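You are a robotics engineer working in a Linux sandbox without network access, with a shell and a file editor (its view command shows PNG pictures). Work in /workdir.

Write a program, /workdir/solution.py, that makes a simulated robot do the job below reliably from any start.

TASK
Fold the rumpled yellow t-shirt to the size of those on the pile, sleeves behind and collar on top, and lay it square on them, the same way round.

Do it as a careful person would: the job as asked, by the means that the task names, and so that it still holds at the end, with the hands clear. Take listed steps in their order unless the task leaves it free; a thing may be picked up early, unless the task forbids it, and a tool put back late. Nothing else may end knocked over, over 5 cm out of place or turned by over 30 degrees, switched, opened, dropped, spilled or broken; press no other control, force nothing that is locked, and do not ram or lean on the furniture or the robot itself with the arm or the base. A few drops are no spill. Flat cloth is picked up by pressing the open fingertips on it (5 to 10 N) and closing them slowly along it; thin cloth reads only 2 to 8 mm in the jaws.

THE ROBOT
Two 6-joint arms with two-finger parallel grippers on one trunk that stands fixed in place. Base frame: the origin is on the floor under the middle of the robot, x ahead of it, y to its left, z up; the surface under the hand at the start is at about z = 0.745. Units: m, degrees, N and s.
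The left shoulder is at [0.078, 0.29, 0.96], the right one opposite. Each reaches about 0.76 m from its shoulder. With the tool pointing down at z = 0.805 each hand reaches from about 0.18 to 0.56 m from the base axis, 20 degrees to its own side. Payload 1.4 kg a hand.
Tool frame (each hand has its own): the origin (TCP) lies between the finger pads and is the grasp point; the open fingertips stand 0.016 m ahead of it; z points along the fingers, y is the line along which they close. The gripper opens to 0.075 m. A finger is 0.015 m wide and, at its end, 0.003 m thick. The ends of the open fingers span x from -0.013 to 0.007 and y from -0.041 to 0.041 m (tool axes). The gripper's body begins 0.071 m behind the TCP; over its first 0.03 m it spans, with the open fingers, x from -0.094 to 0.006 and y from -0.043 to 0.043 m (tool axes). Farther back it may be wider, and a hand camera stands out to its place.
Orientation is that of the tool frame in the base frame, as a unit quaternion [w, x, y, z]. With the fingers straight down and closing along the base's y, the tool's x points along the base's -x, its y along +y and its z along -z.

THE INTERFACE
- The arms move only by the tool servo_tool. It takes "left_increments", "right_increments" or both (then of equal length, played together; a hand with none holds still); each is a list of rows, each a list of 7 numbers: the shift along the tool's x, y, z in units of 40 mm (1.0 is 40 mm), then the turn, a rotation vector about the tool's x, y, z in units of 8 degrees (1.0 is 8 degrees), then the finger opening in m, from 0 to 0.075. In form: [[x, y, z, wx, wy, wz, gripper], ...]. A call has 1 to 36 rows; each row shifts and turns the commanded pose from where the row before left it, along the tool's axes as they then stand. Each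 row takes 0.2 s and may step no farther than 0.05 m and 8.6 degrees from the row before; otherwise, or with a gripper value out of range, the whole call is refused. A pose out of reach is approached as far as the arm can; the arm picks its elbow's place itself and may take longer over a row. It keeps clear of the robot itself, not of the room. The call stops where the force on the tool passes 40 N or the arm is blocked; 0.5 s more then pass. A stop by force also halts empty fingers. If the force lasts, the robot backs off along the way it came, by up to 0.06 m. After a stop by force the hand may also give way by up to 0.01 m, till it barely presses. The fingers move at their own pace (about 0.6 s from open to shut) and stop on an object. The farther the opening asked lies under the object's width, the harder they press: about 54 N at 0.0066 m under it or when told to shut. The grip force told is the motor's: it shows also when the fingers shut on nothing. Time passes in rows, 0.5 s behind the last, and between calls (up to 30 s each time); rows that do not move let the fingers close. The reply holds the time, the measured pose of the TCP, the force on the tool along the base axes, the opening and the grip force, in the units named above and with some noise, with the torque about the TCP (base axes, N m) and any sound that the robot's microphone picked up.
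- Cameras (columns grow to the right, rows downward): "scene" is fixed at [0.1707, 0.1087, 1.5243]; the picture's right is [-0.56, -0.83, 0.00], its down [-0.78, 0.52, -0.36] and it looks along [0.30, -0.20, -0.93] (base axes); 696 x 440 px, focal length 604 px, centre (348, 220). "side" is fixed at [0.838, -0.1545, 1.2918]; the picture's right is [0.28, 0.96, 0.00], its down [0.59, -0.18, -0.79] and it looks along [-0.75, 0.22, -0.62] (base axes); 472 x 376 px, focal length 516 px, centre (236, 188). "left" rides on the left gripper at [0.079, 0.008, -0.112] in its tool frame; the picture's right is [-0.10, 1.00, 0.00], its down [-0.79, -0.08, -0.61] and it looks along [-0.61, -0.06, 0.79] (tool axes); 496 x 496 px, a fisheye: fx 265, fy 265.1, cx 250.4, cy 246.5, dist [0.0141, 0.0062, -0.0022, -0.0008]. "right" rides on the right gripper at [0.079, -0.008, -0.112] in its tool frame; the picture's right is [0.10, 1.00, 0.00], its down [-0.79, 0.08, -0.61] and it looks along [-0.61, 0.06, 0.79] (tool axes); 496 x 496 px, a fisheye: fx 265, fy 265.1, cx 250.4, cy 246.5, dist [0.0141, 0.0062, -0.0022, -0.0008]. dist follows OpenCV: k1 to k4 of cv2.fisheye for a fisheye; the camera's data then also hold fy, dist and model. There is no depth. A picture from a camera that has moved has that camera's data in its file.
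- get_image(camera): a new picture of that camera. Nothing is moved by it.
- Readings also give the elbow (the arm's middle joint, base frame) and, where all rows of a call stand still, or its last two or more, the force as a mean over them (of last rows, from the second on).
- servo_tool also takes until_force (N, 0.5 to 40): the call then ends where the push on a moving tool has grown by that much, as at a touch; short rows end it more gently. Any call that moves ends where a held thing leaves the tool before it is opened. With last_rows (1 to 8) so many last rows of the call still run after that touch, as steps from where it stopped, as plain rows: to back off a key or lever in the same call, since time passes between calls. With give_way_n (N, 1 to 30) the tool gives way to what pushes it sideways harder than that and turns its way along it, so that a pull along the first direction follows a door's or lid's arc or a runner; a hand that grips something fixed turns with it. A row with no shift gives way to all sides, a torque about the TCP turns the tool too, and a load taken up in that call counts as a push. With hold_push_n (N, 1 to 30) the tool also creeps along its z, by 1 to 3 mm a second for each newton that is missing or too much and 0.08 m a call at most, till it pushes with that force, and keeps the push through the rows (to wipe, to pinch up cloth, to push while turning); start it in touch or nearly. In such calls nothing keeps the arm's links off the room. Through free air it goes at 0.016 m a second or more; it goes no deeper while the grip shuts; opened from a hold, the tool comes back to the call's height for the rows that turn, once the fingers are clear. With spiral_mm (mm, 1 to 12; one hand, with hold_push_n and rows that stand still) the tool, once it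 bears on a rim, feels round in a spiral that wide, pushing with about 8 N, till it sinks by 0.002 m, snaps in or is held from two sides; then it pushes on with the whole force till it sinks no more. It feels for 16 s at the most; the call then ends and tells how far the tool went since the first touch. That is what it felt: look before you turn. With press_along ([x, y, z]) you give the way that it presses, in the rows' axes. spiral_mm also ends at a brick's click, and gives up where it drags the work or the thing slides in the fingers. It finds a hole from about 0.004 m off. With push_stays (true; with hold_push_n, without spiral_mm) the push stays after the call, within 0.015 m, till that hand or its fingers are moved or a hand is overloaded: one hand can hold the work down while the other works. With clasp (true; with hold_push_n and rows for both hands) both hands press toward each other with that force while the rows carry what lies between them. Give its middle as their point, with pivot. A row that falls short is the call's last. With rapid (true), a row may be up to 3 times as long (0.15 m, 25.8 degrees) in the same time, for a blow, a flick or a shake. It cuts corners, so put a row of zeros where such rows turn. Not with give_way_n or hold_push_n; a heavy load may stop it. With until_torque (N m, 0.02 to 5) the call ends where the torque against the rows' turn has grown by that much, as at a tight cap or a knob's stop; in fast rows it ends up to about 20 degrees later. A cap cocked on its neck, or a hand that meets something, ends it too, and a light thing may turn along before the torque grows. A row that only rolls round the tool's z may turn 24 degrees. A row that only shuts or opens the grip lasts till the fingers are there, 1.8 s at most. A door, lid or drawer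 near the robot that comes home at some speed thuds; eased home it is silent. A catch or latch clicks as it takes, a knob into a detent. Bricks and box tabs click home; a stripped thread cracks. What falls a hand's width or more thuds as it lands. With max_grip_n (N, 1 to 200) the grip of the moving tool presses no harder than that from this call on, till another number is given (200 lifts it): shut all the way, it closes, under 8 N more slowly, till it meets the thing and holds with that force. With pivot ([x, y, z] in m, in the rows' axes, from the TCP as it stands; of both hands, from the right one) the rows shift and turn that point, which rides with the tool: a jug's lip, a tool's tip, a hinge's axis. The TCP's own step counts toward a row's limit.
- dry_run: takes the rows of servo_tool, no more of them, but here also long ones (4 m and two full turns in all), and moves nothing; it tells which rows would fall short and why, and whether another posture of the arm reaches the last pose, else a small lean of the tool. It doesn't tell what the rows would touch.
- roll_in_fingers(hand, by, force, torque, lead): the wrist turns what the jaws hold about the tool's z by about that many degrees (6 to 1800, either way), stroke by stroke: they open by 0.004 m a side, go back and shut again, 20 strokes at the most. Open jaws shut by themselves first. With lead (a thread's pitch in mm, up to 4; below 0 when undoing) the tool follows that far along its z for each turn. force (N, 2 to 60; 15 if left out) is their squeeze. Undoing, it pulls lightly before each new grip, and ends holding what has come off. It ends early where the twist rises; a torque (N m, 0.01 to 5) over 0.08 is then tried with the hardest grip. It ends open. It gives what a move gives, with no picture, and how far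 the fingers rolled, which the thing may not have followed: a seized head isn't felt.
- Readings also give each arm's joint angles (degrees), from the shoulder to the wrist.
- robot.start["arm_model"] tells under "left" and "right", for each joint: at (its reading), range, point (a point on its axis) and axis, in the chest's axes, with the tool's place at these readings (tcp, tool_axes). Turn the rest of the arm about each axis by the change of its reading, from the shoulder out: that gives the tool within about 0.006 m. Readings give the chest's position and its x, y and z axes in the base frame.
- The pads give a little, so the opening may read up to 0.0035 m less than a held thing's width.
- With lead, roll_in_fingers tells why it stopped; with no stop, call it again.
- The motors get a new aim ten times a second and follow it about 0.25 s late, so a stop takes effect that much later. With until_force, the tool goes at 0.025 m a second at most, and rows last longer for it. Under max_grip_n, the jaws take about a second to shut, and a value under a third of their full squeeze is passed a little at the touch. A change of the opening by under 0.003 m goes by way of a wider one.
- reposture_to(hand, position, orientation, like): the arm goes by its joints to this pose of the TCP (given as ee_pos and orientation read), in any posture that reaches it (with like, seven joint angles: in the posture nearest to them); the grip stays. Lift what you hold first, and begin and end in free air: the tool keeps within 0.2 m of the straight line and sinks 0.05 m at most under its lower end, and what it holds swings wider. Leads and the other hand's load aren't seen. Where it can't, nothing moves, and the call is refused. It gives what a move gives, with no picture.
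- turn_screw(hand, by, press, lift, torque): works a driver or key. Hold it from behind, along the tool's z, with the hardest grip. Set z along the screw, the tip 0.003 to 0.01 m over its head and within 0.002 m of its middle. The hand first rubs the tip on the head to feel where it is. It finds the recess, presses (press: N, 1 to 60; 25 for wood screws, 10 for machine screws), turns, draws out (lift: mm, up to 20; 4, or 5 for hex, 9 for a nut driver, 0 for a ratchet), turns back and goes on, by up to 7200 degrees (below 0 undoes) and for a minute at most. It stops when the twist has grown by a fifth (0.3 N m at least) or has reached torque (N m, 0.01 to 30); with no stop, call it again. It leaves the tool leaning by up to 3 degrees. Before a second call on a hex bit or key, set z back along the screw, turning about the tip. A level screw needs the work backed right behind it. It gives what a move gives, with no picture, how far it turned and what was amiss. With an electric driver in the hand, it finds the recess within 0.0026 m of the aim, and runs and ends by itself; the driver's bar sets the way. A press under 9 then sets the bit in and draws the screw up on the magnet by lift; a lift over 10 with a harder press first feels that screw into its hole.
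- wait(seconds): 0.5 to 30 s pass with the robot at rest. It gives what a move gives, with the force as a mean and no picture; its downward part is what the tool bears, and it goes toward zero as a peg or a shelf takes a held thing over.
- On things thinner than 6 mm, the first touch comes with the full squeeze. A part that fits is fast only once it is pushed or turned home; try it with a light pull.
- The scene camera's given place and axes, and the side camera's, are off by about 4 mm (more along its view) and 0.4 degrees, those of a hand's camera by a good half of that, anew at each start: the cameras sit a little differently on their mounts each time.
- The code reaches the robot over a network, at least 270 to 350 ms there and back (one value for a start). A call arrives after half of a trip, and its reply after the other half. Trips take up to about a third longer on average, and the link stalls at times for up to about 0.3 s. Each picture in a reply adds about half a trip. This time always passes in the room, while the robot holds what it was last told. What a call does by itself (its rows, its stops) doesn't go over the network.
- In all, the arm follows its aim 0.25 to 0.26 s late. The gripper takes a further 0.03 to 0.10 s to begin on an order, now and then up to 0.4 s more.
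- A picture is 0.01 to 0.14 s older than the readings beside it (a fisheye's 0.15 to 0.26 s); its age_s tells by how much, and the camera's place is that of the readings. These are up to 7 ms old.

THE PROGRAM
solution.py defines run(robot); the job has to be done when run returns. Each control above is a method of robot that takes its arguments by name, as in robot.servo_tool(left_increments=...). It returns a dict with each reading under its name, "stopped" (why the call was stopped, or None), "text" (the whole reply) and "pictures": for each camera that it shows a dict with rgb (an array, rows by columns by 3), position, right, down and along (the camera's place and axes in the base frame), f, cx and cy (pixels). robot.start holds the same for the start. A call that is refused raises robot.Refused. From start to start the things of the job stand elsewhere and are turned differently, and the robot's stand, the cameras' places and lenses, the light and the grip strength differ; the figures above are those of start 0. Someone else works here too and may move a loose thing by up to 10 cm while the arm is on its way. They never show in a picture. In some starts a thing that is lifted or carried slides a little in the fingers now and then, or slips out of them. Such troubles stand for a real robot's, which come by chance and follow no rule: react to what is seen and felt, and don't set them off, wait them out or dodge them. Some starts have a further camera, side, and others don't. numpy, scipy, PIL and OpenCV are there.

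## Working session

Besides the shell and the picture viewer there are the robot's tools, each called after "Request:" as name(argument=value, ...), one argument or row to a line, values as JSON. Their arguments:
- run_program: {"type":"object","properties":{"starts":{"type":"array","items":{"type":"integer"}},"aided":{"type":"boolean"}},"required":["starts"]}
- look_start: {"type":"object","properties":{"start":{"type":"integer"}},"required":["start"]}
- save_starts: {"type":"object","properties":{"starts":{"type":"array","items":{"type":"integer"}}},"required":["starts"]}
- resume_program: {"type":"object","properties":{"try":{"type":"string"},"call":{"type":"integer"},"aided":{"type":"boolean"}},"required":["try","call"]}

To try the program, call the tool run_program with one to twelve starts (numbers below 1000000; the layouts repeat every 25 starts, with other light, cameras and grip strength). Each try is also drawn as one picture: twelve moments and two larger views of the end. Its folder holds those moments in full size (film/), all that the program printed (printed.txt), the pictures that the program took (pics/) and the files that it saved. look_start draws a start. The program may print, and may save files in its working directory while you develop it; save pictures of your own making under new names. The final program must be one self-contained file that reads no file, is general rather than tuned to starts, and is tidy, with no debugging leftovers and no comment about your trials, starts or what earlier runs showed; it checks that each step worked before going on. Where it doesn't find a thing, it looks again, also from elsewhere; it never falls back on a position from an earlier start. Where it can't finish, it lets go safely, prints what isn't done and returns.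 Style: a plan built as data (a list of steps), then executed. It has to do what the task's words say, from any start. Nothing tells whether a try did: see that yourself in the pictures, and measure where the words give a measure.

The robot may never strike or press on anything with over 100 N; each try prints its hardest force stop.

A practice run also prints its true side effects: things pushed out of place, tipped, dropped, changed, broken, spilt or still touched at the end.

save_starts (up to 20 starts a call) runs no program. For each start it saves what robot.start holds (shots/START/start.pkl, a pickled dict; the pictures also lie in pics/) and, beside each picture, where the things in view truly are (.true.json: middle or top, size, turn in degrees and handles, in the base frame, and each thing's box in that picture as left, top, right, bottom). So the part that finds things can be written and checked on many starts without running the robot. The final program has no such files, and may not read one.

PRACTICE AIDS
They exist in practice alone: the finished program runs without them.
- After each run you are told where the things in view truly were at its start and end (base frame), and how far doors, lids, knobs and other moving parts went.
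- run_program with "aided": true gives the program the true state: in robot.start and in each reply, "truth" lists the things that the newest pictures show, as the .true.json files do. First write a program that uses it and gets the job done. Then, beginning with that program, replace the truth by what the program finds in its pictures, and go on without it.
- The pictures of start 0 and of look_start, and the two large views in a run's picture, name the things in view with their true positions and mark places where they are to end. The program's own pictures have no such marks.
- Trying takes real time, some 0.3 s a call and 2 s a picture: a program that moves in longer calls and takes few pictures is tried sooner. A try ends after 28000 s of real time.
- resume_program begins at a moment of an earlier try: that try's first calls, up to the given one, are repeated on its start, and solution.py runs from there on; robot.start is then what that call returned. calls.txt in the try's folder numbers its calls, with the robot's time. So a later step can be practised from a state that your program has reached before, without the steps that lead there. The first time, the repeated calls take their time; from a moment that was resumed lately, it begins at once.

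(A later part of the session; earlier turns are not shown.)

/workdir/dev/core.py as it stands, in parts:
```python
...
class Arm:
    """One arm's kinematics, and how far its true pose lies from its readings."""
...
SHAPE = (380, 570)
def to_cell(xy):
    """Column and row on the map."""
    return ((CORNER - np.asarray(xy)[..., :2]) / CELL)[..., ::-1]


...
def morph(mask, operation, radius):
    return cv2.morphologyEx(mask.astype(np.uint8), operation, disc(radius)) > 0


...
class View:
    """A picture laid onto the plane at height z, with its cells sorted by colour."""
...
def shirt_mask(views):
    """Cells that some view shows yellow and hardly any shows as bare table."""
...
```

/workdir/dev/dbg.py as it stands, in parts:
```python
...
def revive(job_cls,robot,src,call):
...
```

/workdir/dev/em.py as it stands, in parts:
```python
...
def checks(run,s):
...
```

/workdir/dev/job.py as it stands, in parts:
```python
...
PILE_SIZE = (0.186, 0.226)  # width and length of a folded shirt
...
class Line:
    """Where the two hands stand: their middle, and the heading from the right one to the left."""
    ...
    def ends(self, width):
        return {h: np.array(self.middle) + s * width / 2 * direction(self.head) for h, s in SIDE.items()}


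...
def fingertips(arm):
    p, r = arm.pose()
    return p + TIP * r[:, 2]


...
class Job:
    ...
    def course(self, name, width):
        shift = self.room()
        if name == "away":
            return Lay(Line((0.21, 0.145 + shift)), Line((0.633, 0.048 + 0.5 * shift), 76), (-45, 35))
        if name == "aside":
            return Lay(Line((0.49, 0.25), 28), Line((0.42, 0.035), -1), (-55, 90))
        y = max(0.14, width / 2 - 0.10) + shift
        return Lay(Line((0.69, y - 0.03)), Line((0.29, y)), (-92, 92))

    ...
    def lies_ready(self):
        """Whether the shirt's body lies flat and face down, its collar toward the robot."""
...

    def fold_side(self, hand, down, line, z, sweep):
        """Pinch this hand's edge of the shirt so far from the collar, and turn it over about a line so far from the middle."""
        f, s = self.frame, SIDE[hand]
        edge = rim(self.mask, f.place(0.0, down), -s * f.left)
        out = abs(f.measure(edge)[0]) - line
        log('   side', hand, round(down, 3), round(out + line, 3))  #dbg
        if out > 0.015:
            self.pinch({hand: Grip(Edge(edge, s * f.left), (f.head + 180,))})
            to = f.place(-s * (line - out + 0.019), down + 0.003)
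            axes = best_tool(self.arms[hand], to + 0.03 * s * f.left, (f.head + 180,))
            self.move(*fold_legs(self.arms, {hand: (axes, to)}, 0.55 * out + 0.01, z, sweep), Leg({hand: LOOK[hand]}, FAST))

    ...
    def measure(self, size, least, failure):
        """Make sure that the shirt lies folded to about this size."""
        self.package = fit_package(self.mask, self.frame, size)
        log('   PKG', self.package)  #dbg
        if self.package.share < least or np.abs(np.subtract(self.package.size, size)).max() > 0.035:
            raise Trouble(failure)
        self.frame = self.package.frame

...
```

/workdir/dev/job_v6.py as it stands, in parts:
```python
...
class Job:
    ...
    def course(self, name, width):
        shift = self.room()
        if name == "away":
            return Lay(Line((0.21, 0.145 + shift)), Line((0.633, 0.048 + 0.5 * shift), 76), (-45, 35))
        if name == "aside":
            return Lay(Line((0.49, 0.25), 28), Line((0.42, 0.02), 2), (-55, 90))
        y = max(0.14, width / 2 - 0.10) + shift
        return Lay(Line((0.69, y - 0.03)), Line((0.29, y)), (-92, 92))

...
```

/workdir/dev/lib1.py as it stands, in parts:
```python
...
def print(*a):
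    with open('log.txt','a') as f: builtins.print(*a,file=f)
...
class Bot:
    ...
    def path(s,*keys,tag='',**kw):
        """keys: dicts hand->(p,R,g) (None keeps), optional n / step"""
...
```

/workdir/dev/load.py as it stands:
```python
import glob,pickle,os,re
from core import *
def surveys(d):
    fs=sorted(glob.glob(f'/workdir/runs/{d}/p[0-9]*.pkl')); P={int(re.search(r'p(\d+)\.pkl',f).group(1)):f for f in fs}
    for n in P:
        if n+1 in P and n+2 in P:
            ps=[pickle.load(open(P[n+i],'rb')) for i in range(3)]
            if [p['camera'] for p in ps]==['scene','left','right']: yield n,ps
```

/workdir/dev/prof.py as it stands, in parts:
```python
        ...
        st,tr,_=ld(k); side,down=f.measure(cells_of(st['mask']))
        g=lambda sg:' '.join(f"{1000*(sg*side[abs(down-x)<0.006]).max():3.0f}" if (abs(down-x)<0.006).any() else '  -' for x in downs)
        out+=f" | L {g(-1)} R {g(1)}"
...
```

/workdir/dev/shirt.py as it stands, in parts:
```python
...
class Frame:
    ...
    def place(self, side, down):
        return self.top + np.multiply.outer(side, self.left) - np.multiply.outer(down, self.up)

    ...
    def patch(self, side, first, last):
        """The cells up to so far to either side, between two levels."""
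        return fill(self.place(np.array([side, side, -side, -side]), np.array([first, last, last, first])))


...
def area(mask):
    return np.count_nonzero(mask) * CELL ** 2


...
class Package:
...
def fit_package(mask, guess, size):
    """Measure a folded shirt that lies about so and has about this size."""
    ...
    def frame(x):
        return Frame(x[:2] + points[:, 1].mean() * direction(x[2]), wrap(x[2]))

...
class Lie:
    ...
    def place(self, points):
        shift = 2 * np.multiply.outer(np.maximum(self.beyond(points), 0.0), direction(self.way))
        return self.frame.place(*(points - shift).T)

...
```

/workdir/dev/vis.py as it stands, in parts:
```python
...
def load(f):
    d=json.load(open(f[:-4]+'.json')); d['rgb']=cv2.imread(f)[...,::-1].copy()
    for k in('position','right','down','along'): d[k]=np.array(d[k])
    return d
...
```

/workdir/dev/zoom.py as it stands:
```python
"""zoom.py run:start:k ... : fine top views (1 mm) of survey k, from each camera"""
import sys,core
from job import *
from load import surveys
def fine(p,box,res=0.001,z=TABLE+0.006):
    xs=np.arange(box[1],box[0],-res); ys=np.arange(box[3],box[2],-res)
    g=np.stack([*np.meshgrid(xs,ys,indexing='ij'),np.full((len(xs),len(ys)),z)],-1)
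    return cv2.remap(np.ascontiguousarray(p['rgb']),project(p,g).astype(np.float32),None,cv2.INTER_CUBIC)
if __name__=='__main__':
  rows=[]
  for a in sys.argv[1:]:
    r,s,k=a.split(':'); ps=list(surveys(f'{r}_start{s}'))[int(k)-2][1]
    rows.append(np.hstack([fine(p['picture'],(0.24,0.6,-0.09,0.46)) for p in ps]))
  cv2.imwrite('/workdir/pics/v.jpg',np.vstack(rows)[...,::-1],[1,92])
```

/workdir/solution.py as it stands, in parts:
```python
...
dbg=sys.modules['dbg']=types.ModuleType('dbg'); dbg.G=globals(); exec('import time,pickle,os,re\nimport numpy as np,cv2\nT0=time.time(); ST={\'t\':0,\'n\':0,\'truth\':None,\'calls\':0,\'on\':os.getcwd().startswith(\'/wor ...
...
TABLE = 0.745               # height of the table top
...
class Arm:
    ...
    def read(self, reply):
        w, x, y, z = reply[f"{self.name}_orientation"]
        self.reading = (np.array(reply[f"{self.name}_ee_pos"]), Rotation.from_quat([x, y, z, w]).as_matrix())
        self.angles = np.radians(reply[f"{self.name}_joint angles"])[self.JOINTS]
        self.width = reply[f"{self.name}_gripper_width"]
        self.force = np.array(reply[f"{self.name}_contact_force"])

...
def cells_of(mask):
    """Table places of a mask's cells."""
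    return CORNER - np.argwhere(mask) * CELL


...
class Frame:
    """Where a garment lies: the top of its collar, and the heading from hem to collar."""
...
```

View /workdir/pics/v.jpg

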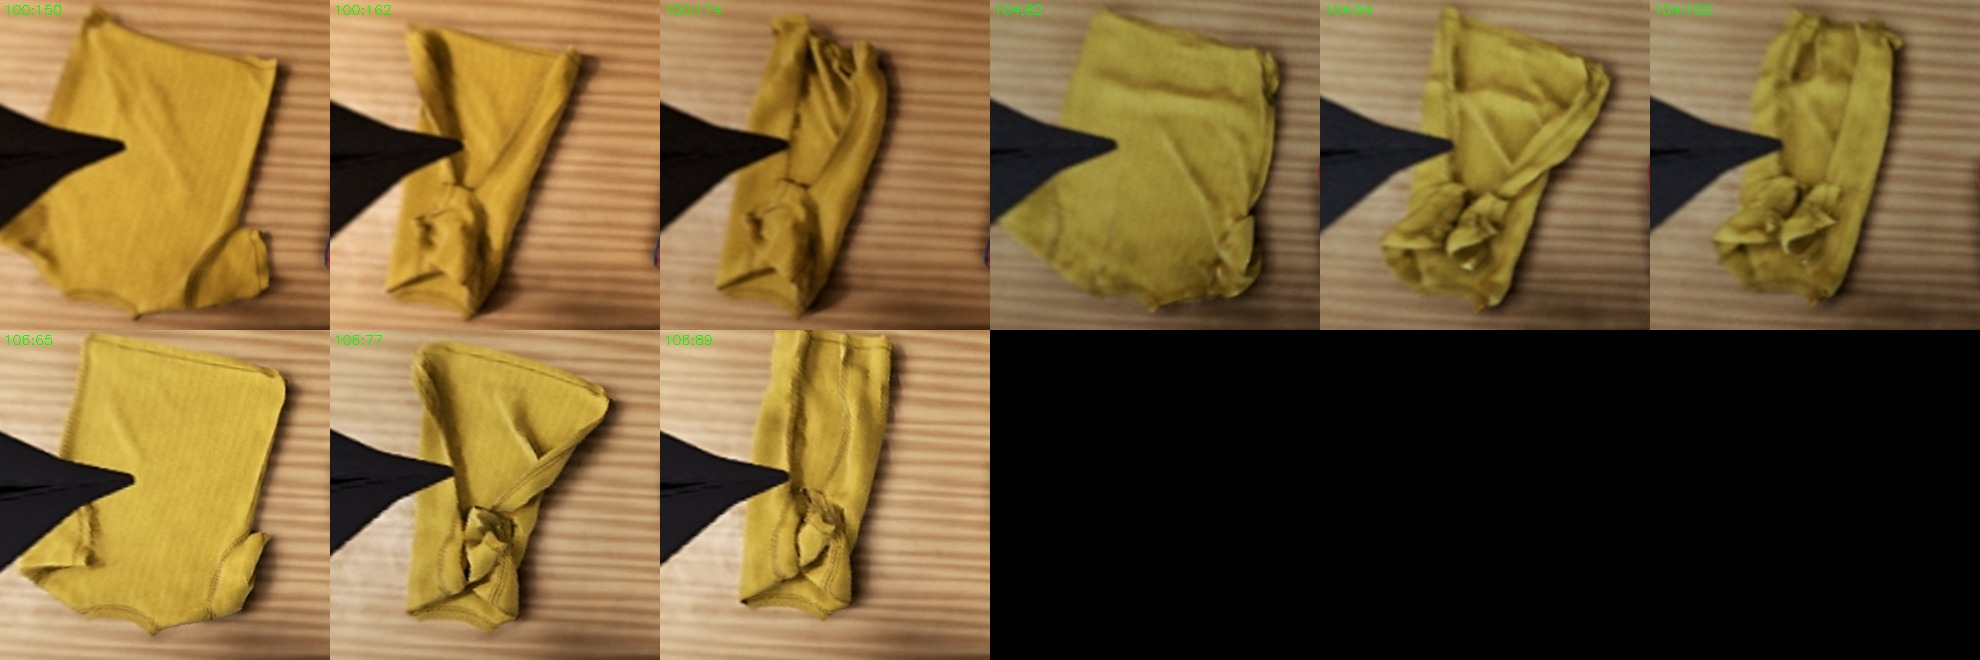

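```bash
cd /workdir/dev; python3 - <<'E'
s=open('job.py').read()
def rep(a,b):
    global s
    assert s.count(a)==1,a
    s=s.replace(a,b)
rep('Line((0.42, 0.035), -1), (-55, 90))','Line((0.42, 0.02), 2), (-55, 90))')
rep('def fold_side(self, hand, down, line, z, sweep):','def fold_side(self, hand, down, line, z, sweep, slack=0.0, lift=0.01):')
rep('0.019), down + 0.003)','0.019), down + 0.003 - slack)')
rep('0.55 * out + 0.01, z, sweep)','0.55 * out + lift, z, sweep)')
open('job.py','w').write(s)
E
cat > ex.py <<'E'
"""ex.py SRC CALL 'python lines': write a resume driver"""
import sys
src,call,body=sys.argv[1:4]
open('/workdir/solution.py','w').write(f'''import sys; sys.path.insert(0,'/workdir/dev')
import dbg,job
from job import *
def run(robot):
    j=dbg.revive(Job,robot,{src!r},{call}); f=j.frame; T=TABLE
    j.lies_ready() if {'FLAT' in body} else None
'''+''.join('    '+l+'\n' for l in body.split('\n')))
E
cat > xv.py <<'E'
"""xv.py dirs...: every survey of resumed tries, from both hand cameras"""
import sys,pickle,re,glob,os
from job import *
from zoom import fine
rows=[]; N=int(os.environ.get('N',300))
for pat in sys.argv[1:]:
  for d in sorted(glob.glob(f'/workdir/runs/{pat}*')):
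    tiles=[]
    for fn in sorted(glob.glob(d+'/j*.pkl')):
        st,tr,_=pickle.load(open(fn,'rb')); half=0.25; cen=(0.44,0.09); f=Frame(*st['frame']); side,down=f.measure(cells_of(st['mask']))
        g=lambda sg:' '.join(f"{1000*(sg*side[abs(down-x)<0.006]).max():3.0f}" if (abs(down-x)<0.006).any() else '  -' for x in (0.08,0.14,0.19,0.24,0.29,0.34,0.39))
        print(os.path.basename(d),fn[-7:-4],'L',g(-1),'R',g(1),tr and np.round(f.measure(np.array(tr['neck'][:2])),3))
        for cam in (1,2):
            im=cv2.resize(fine(st['pics'][cam][0],(cen[0]-half,cen[0]+half,cen[1]-half,cen[1]+half),2*half/N,0.754),(N,N)); cv2.putText(im,f'{os.path.basename(d)}:{fn[-7:-4]}',(3,14),0,0.45,(0,255,0),1); tiles.append(im)
    rows.append(tiles)
w=max(map(len,rows)); cv2.imwrite('/workdir/pics/v.jpg',np.vstack([np.hstack(t+[np.zeros((N,N,3),np.uint8)]*(w-len(t))) for t in rows])[...,::-1],[1,92])
E
grep -n "STATE 74" -B3 -A3 ../runs/032_start181/log.txt | cut -c1-160; sed -n 72,77p ../runs/032_start181/calls.txt | cut -c1-120
python3 ex.py 032_start181 74 '#FLAT
for h in HANDS: j.fold_side(h, LENGTH-0.045, 0.085, T+0.012, 0.018, 0.035)
j.survey(T+0.006)
for h,z in (("left",0.014),("right",0.02)): j.fold_side(h, 0.145, 0.09, T+z, 0.05)
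j.survey(T+0.012)'
```

```text
158-   grain 0.96 41631 [-0.2 -0.1  0. ] [-2. -1.  0.]
159-   truth [[0.685, 0.2, 0.762], [0.623, -0.07, 0.765], [0.287, 0.003, 0.763], [0.385, 0.342, 0.753]] neck [0.253, 0.15, 0.747] open 0.91 top 0.775
160-saved 7 survey
161:STATE 74
162-   flat 0.934 0.99 0.958 0.141 Frame(top=array([0.2478952, 0.1465874]), head=np.float64(167.11519966754537)) 0
163-STEP fold the hem's corners in 173.8
164-   side left 0.38 0.158
72 174.2 s get_image
73 174.7 s get_image
74 175.8 s get_image
75 178.6 s servo_tool
76 179.0 s dry_run
77 183.4 s servo_tool
```

Request:
resume_program(
  try="032_start181",
  call=74,
  aided=true,
)

```text
start 181: the program ran to its end; ended at 231 s after 24 calls; force stops 0; side effects: none; picture: runs/033_start181/film.png
truly, at the start (base frame, m): small yellow t-shirt middle [0.375, 0.135, 0.779], its own corners (two of the hem, then the upper outer ends) [[0.443, 0.134, 0.747], [0.387, 0.134, 0.746], [0.345, 0.229, 0.746], [0.433, 0.053, 0.751]], the middle of its top edge [0.283, 0.14, 0.746], 21% lying open; folded red t-shirt middle [0.405, -0.286, 0.776], turned -84.0 degrees; folded blue t-shirt middle [0.405, -0.28, 0.755], turned -87.0 degrees
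truly, at the end (base frame, m): small yellow t-shirt middle [0.456, 0.106, 0.754], its own corners (two of the hem, then the upper outer ends) [[0.624, 0.067, 0.762], [0.626, 0.067, 0.766], [0.351, 0.144, 0.758], [0.373, 0.107, 0.76]], the middle of its top edge [0.265, 0.147, 0.747], 49% lying open; folded red t-shirt middle [0.405, -0.286, 0.776], turned -84.0 degrees; folded blue t-shirt middle [0.405, -0.28, 0.755], turned -87.0 degrees
```

```bash
cd /workdir/dev; python3 xv.py 033
```

```text
033_start181 086 L 187 232 192 133 116  99  82 R 180 175 155 121 101  90  77 [-0.006  0.015]
033_start181 098 L  95  97  99 104 102  95  80 R  74  80  84  90  94  92  75 [-0.004  0.017]
```

View /workdir/pics/v.jpg

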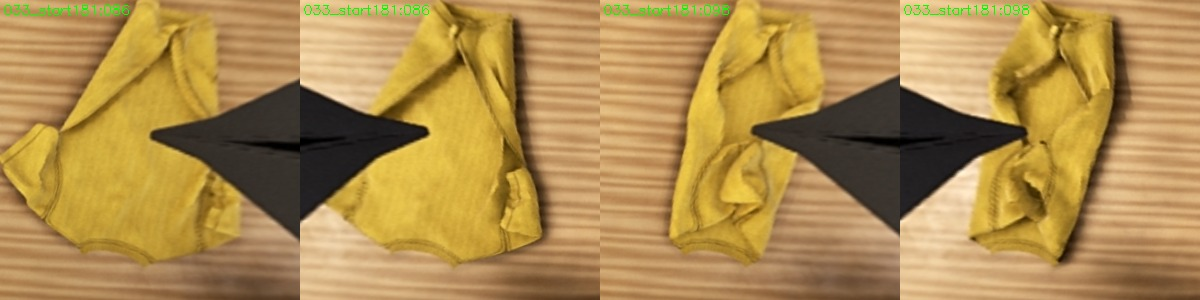

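```bash
cd /workdir/dev; python3 ex.py 032_start181 74 '#FLAT
f=j.frame
for h,z in (("left",0.014),("right",0.02)): j.fold_side(h, 0.145, 0.093, T+z, 0.05)
j.survey(T+0.008)
for h,s in SIDE.items():
    c=tip_near(j.mask,f.place(-s*0.14,LENGTH-0.01),unit(0.6*f.up+s*f.left)); log("corner",h,f.measure(c.xy))
    edge=rim(j.mask,f.place(0.0,f.measure(c.xy)[1]-0.018),-s*f.left)
    j.pinch({h:Grip(Edge(edge,s*f.left),(f.head+180,),0,0.026)})
    to=f.place(-s*0.03,LENGTH-0.016); axes=best_tool(j.arms[h],to+0.03*s*f.left,(f.head+180,))
    j.move(*fold_legs(j.arms,{h:(axes,to)},0.058,T+0.012,0.018),Leg({h:LOOK[h]},FAST))
j.survey(T+0.012)'
```

```text
(no output)
```

Request:
resume_program(
  try="032_start181",
  call=74,
  aided=true,
)

```text
start 181: the program ran to its end; ended at 230 s after 24 calls; force stops 0; side effects: none; picture: runs/034_start181/film.png
truly, at the start (base frame, m): small yellow t-shirt middle [0.375, 0.135, 0.779], its own corners (two of the hem, then the upper outer ends) [[0.443, 0.134, 0.747], [0.387, 0.134, 0.746], [0.345, 0.229, 0.746], [0.433, 0.053, 0.751]], the middle of its top edge [0.283, 0.14, 0.746], 21% lying open; folded red t-shirt middle [0.405, -0.286, 0.776], turned -84.0 degrees; folded blue t-shirt middle [0.405, -0.28, 0.755], turned -87.0 degrees
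truly, at the end (base frame, m): small yellow t-shirt middle [0.454, 0.111, 0.755], its own corners (two of the hem, then the upper outer ends) [[0.641, 0.069, 0.765], [0.656, 0.061, 0.775], [0.339, 0.127, 0.751], [0.387, 0.155, 0.767]], the middle of its top edge [0.259, 0.146, 0.747], 48% lying open; folded red t-shirt middle [0.405, -0.286, 0.776], turned -84.0 degrees; folded blue t-shirt middle [0.405, -0.28, 0.755], turned -87.0 degrees
```

```bash
cd /workdir/dev; grep corner ../runs/034*/log.txt; N=420 python3 xv.py 034
```

```text
corner left (np.float64(-0.11385065147127311), np.float64(0.43576780167705187))
corner right (np.float64(0.12842856135309416), np.float64(0.41504809216174443))
034_start181 086 L  97  96  99 105 107 109 112 R  76  83  88  94 109 122 128 [-0.001  0.007]
034_start181 098 L  97  98 101 106 106  97  86 R  77  81  84  82  76  66  58 [-0.002  0.011]
```

View /workdir/pics/v.jpg

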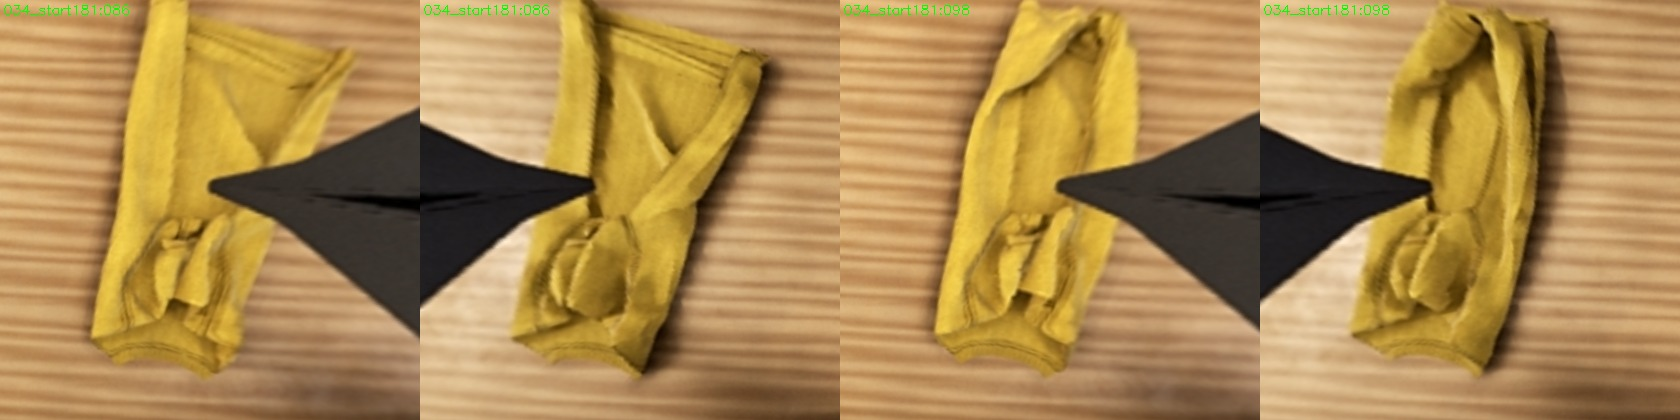

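```bash
cd /workdir; ls runs | tail -4; head -c 600 solution.py
```

```text
032_start185
032_start186
033_start181
034_start181
import sys; sys.path.insert(0,'/workdir/dev')
import dbg,job
from job import *
def run(robot):
    j=dbg.revive(Job,robot,'032_start181',74); f=j.frame; T=TABLE
    j.lies_ready() if True else None
    #FLAT
    f=j.frame
    for h,z in (("left",0.014),("right",0.02)): j.fold_side(h, 0.145, 0.093, T+z, 0.05)
    j.survey(T+0.008)
    for h,s in SIDE.items():
        c=tip_near(j.mask,f.place(-s*0.14,LENGTH-0.01),unit(0.6*f.up+s*f.left)); log("corner",h,f.measure(c.xy))
        edge=rim(j.mask,f.place(0.0,f.measure(c.xy)[1]-0.018),-s*f.left)
        j.pinch({h:Grip(Edge(edge,s*f.left),(f.head+1
```

```bash
cd /workdir/dev; cat > wr.py <<'E'
import sys,pickle,os
from em import *
if os.path.exists('/tmp/ends.pkl'): E=pickle.load(open('/tmp/ends.pkl','rb'))
else:
    E=[(s,i,[(v.picture,v.z) for v in views],(pile.top,pile.head)) for run,ss in (('031',range(150,161)),('032',[175,176,177,178,179,180,181,183,184,185,186])) for s in ss for i,(views,pile,tr) in enumerate(checks(run,s))]
    pickle.dump(E,open('/tmp/ends.pkl','wb'))
tiles=[]
for s,i,pics,pl in E:
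    views=[View(*p) for p in pics]; mask=shirt_mask(views); k=fit_package(mask,Frame(*pl),PILE_SIZE); out=[]
    for v in views:
        plain=morph(v.yellow&mask,cv2.MORPH_ERODE,0.008)&k.frame.patch(0.07,0.07,0.21)
        seen=morph(v.yellow,cv2.MORPH_ERODE,0.004).astype(np.float32)
        sm=lambda sg:cv2.GaussianBlur(v.light*seen,(0,0),sg)/(cv2.GaussianBlur(seen,(0,0),sg)+1e-3)
        d=sm(1.5)-sm(6); out.append(d[plain].std()); c=to_cell(k.frame.place(0,0.113)).astype(int)
    im=v.rgb[c[1]-70:c[1]+70,c[0]-70:c[0]+70].copy(); im=cv2.resize(im,(210,210),interpolation=cv2.INTER_CUBIC); cv2.putText(im,f'{s}.{i} {1000*out[0]:.0f} {1000*out[1]:.0f}',(3,14),0,0.5,(0,255,0),1); tiles.append((np.mean(out),im))
tiles=[t for _,t in sorted(tiles,key=lambda t:t[0])]; tiles+=[np.zeros_like(tiles[0])]*(-len(tiles)%9)
cv2.imwrite('/workdir/pics/v.jpg',np.vstack([np.hstack(tiles[i:i+9]) for i in range(0,len(tiles),9)])[...,::-1],[1,92])
E
time python3 wr.py
cat > sn.py <<'E'
import pickle,glob,re
from job import *
res=[]
for fn in sorted(glob.glob('/workdir/runs/032_start*/j*.pkl')):
    st,tr,_=pickle.load(open(fn,'rb')); V=[View(*p) for p in st['pics']]; o=[]
    for k in (1,2):
        y=morph(V[k].yellow,cv2.MORPH_OPEN,0.004); others=V[3-k].wood|V[0].wood
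        o.append(area(y&others))
    # yellow right at the fingertips
    t=[]
    for k,h in ((1,'left'),(2,'right')):
        a=Arm.__new__(Arm); vars(a).update(st['arms'][h]); tip=fingertips(a); pic=V[k].picture
        ray=tip-pic['position']; xy=(tip+ray*(V[k].z-tip[2])/ray[2])[:2]; c=to_cell(xy).astype(int)
        near=np.zeros(SHAPE,np.uint8); cv2.circle(near,tuple(map(int,c)),25,1,-1); near=near>0
        t.append(area(near&V[k].yellow&(V[0].wood|V[3-k].wood)&~morph(V[0].yellow|V[3-k].yellow,cv2.MORPH_DILATE,0.02)))
    res.append((fn[-17:-4],tr['top_z'] if tr else 0,*np.round(np.array(o+t)*1e4).astype(int)))
print('snag',[r for r in res if r[1]>0.9])
rest=[r for r in res if r[1]<=0.9]
for c in (2,3,4,5): print(c,sorted(rest,key=lambda r:-r[c])[:5])
E
time python3 sn.py | sed 's/np.int64//g; s/art1//g'
```

```text
snag [('st82/j031', 1.083, (166), (19), (18), (0)), ('st82/j040', 1.084, (221), (13), (49), (0)), ('st82/j049', 1.082, (92), (12), (28), (0)), ('st82/j058', 1.081, (205), (13), (26), (0)), ('st82/j067', 1.084, (151), (20), (30), (0)), ('st82/j076', 1.082, (205), (6), (26), (0)), ('st82/j085', 1.083, (195), (3), (24), (0)), ('st82/j094', 1.084, (195), (3), (27), (0)), ('st82/j103', 1.08, (220), (0), (16), (0)), ('st82/j112', 1.078, (188), (1), (33), (0)), ('st82/j121', 1.08, (225), (4), (42), (0)), ('st82/j130', 1.078, (273), (19), (31), (0)), ('st82/j139', 1.081, (302), (18), (43), (0)), ('st82/j148', 1.081, (224), (3), (48), (0)), ('st82/j157', 1.076, (189), (14), (38), (0))]
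2 [('st78/j124', 0.78, (441), (173), (0), (0)), ('st78/j145', 0.769, (305), (105), (0), (0)), ('st86/j093', 0.777, (249), (108), (0), (0)), ('st86/j071', 0.783, (182), (79), (0), (0)), ('st80/j022', 0.859, (76), (42), (5), (0))]
3 [('st78/j124', 0.78, (441), (173), (0), (0)), ('st86/j093', 0.777, (249), (108), (0), (0)), ('st84/j022', 0.859, (50), (107), (1), (0)), ('st78/j145', 0.769, (305), (105), (0), (0)), ('st82/j022', 0.859, (52), (92), (0), (0))]
4 [('st76/j022', 0.859, (68), (50), (17), (0)), ('st79/j022', 0.859, (60), (63), (6), (1)), ('st80/j022', 0.859, (76), (42), (5), (0)), ('st77/j022', 0.865, (52), (30), (2), (0)), ('st78/j040', 0.788, (45), (23), (2), (0))]
5 [('st79/j022', 0.859, (60), (63), (6), (1)), ('st75/j022', 0.865, (33), (40), (0), (0)), ('st75/j031', 0.858, (19), (0), (0), (0)), ('st75/j040', 0.787, (44), (17), (0), (0)), ('st75/j050', 0.789, (7), (32), (0), (0))]
real	0m44.451s
user	1m19.293s
sys	0m1.393s

real	0m21.450s
user	0m19.727s
sys	0m1.985s
```

View /workdir/pics/v.jpg

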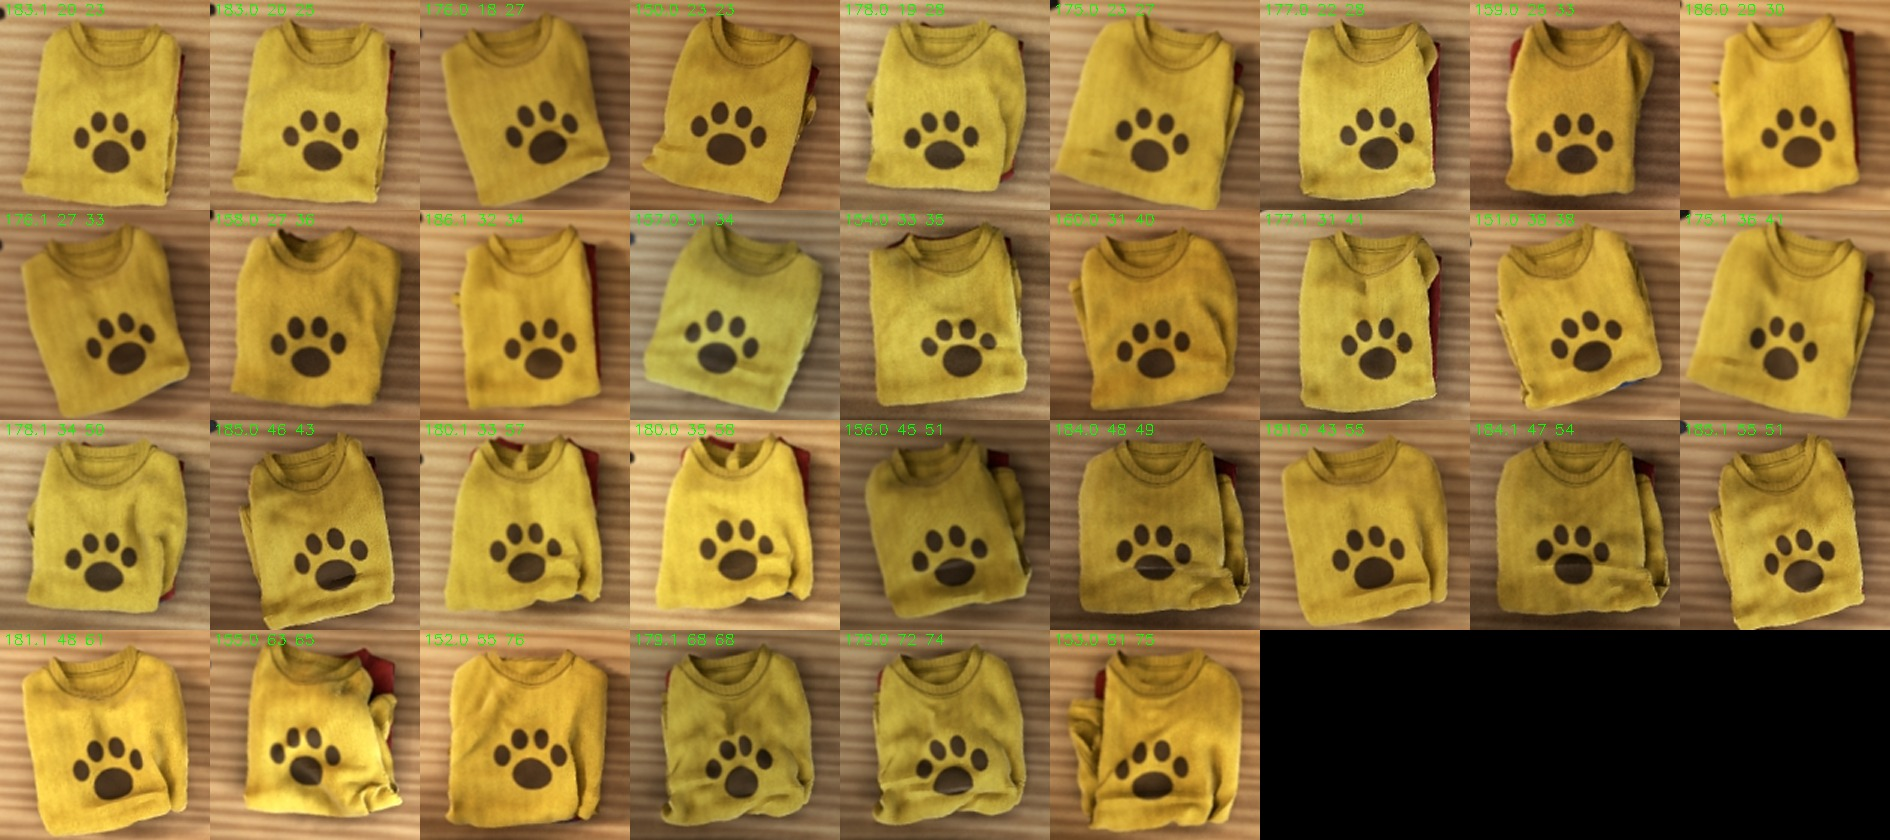

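```bash
cd /workdir/dev; python3 - <<'E'
import pickle
from job import *
rows=[]
for s,k in ((178,124),(178,145),(186,93)):
    st,tr,_=pickle.load(open(f'/workdir/runs/032_start{s}/j{k:03d}.pkl','rb')); V=[View(*p) for p in st['pics']]
    ims=[]
    for v in V:
        im=v.rgb.copy(); cv2.drawContours(im,cv2.findContours(st['mask'].astype(np.uint8),0,1)[0],-1,(0,255,255),1)
        for c in tr['own_corners']+[tr['neck']]: cv2.circle(im,tuple(int(x) for x in to_cell(c)),3,(255,0,0),-1)
        ims.append(im[:, :450])
    rows.append(np.hstack(ims))
cv2.imwrite('/workdir/pics/v.jpg',np.vstack(rows)[...,::-1])
E
grep -B9 "STATE 124\|STATE 145" ../runs/032_start178/log.txt | cut -c1-190;  grep -B9 "STATE 93" ../runs/032_start186/log.txt | cut -c1-190
```

```text
#120 [3525s cpu35.4 t=300.9] n=23 | l [0.684, 0.194, 0.817] e[-9, -3, -26] F[10, -2, -2] w35.4 | r [0.617, -0.113, 0.834] e[-3, -1, -12] F[-9, -1, -2] w35.0
#121 [3528s cpu35.5 t=303.3] n=7 | l [0.369, 0.369, 1.102] e[-1, -1, 2] F[-5, -2, -6] w0.0 | r [0.369, -0.158, 1.095] e[-1, 2, -5] F[-2, -1, -3] w0.0
#122 pic scene
#123 pic left
   grain 0.39 23390 [-1.   0.1 -1.3] [ 17.  11. -15.]
#124 pic right
   grain 0.93 42176 [ 0.2 -0.1 -0.1] [-1. -2.  1.]
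   truth [[0.669, 0.189, 0.758], [0.591, -0.104, 0.754], [0.3, -0.042, 0.746], [0.387, 0.288, 0.746]] neck [0.23, 0.158, 0.747] open 0.91 top 0.78
saved 12 survey
STATE 124
--
#141 [3875s cpu38.8 t=353.3] n=23 | l [0.683, 0.189, 0.823] e[-8, -1, -21] F[7, -1, -3] w34.9 | r [0.623, -0.105, 0.84] e[2, 1, -5] F[-2, 0, -1] w34.9
#142 [3879s cpu38.8 t=355.8] n=7 | l [0.375, 0.366, 1.102] e[5, -4, 2] F[-4, -1, -5] w0.0 | r [0.367, -0.161, 1.098] e[-3, -1, -2] F[0, -1, -2] w0.0
#143 pic scene
#144 pic left
   grain 0.44 27338 [-0.5 -0.9 -0.3] [-23.  -7.  -3.]
#145 pic right
   grain 0.94 41221 [ 0.3 -0.  -0.1] [-1. -3.  0.]
   truth [[0.657, 0.19, 0.757], [0.587, -0.098, 0.756], [0.284, -0.036, 0.746], [0.337, 0.282, 0.751]] neck [0.219, 0.134, 0.747] open 0.93 top 0.769
saved 14 survey
STATE 145
#89 [2859s cpu31.5 t=241.1] n=23 | l [0.685, 0.189, 0.825] e[-5, 0, -18] F[2, -1, -1] w35.2 | r [0.62, -0.105, 0.838] e[-1, 1, -7] F[-1, -1, -2] w35.2
#90 [2862s cpu31.6 t=243.6] n=7 | l [0.373, 0.369, 1.096] e[3, -1, -4] F[-5, -2, -7] w0.0 | r [0.37, -0.16, 1.096] e[0, 0, -4] F[-2, -1, -2] w0.0
#91 pic scene
#92 pic left
   grain 0.31 24381 [-0.8  2.4 -0.4] [18.  5. 13.]
#93 pic right
   grain 0.93 47735 [ 0.1 -0.  -0. ] [-0. -1.  0.]
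   truth [[0.676, 0.19, 0.756], [0.603, -0.09, 0.752], [0.314, -0.062, 0.746], [0.393, 0.305, 0.75]] neck [0.24, 0.157, 0.747] open 0.93 top 0.777
saved 9 survey
STATE 93
```

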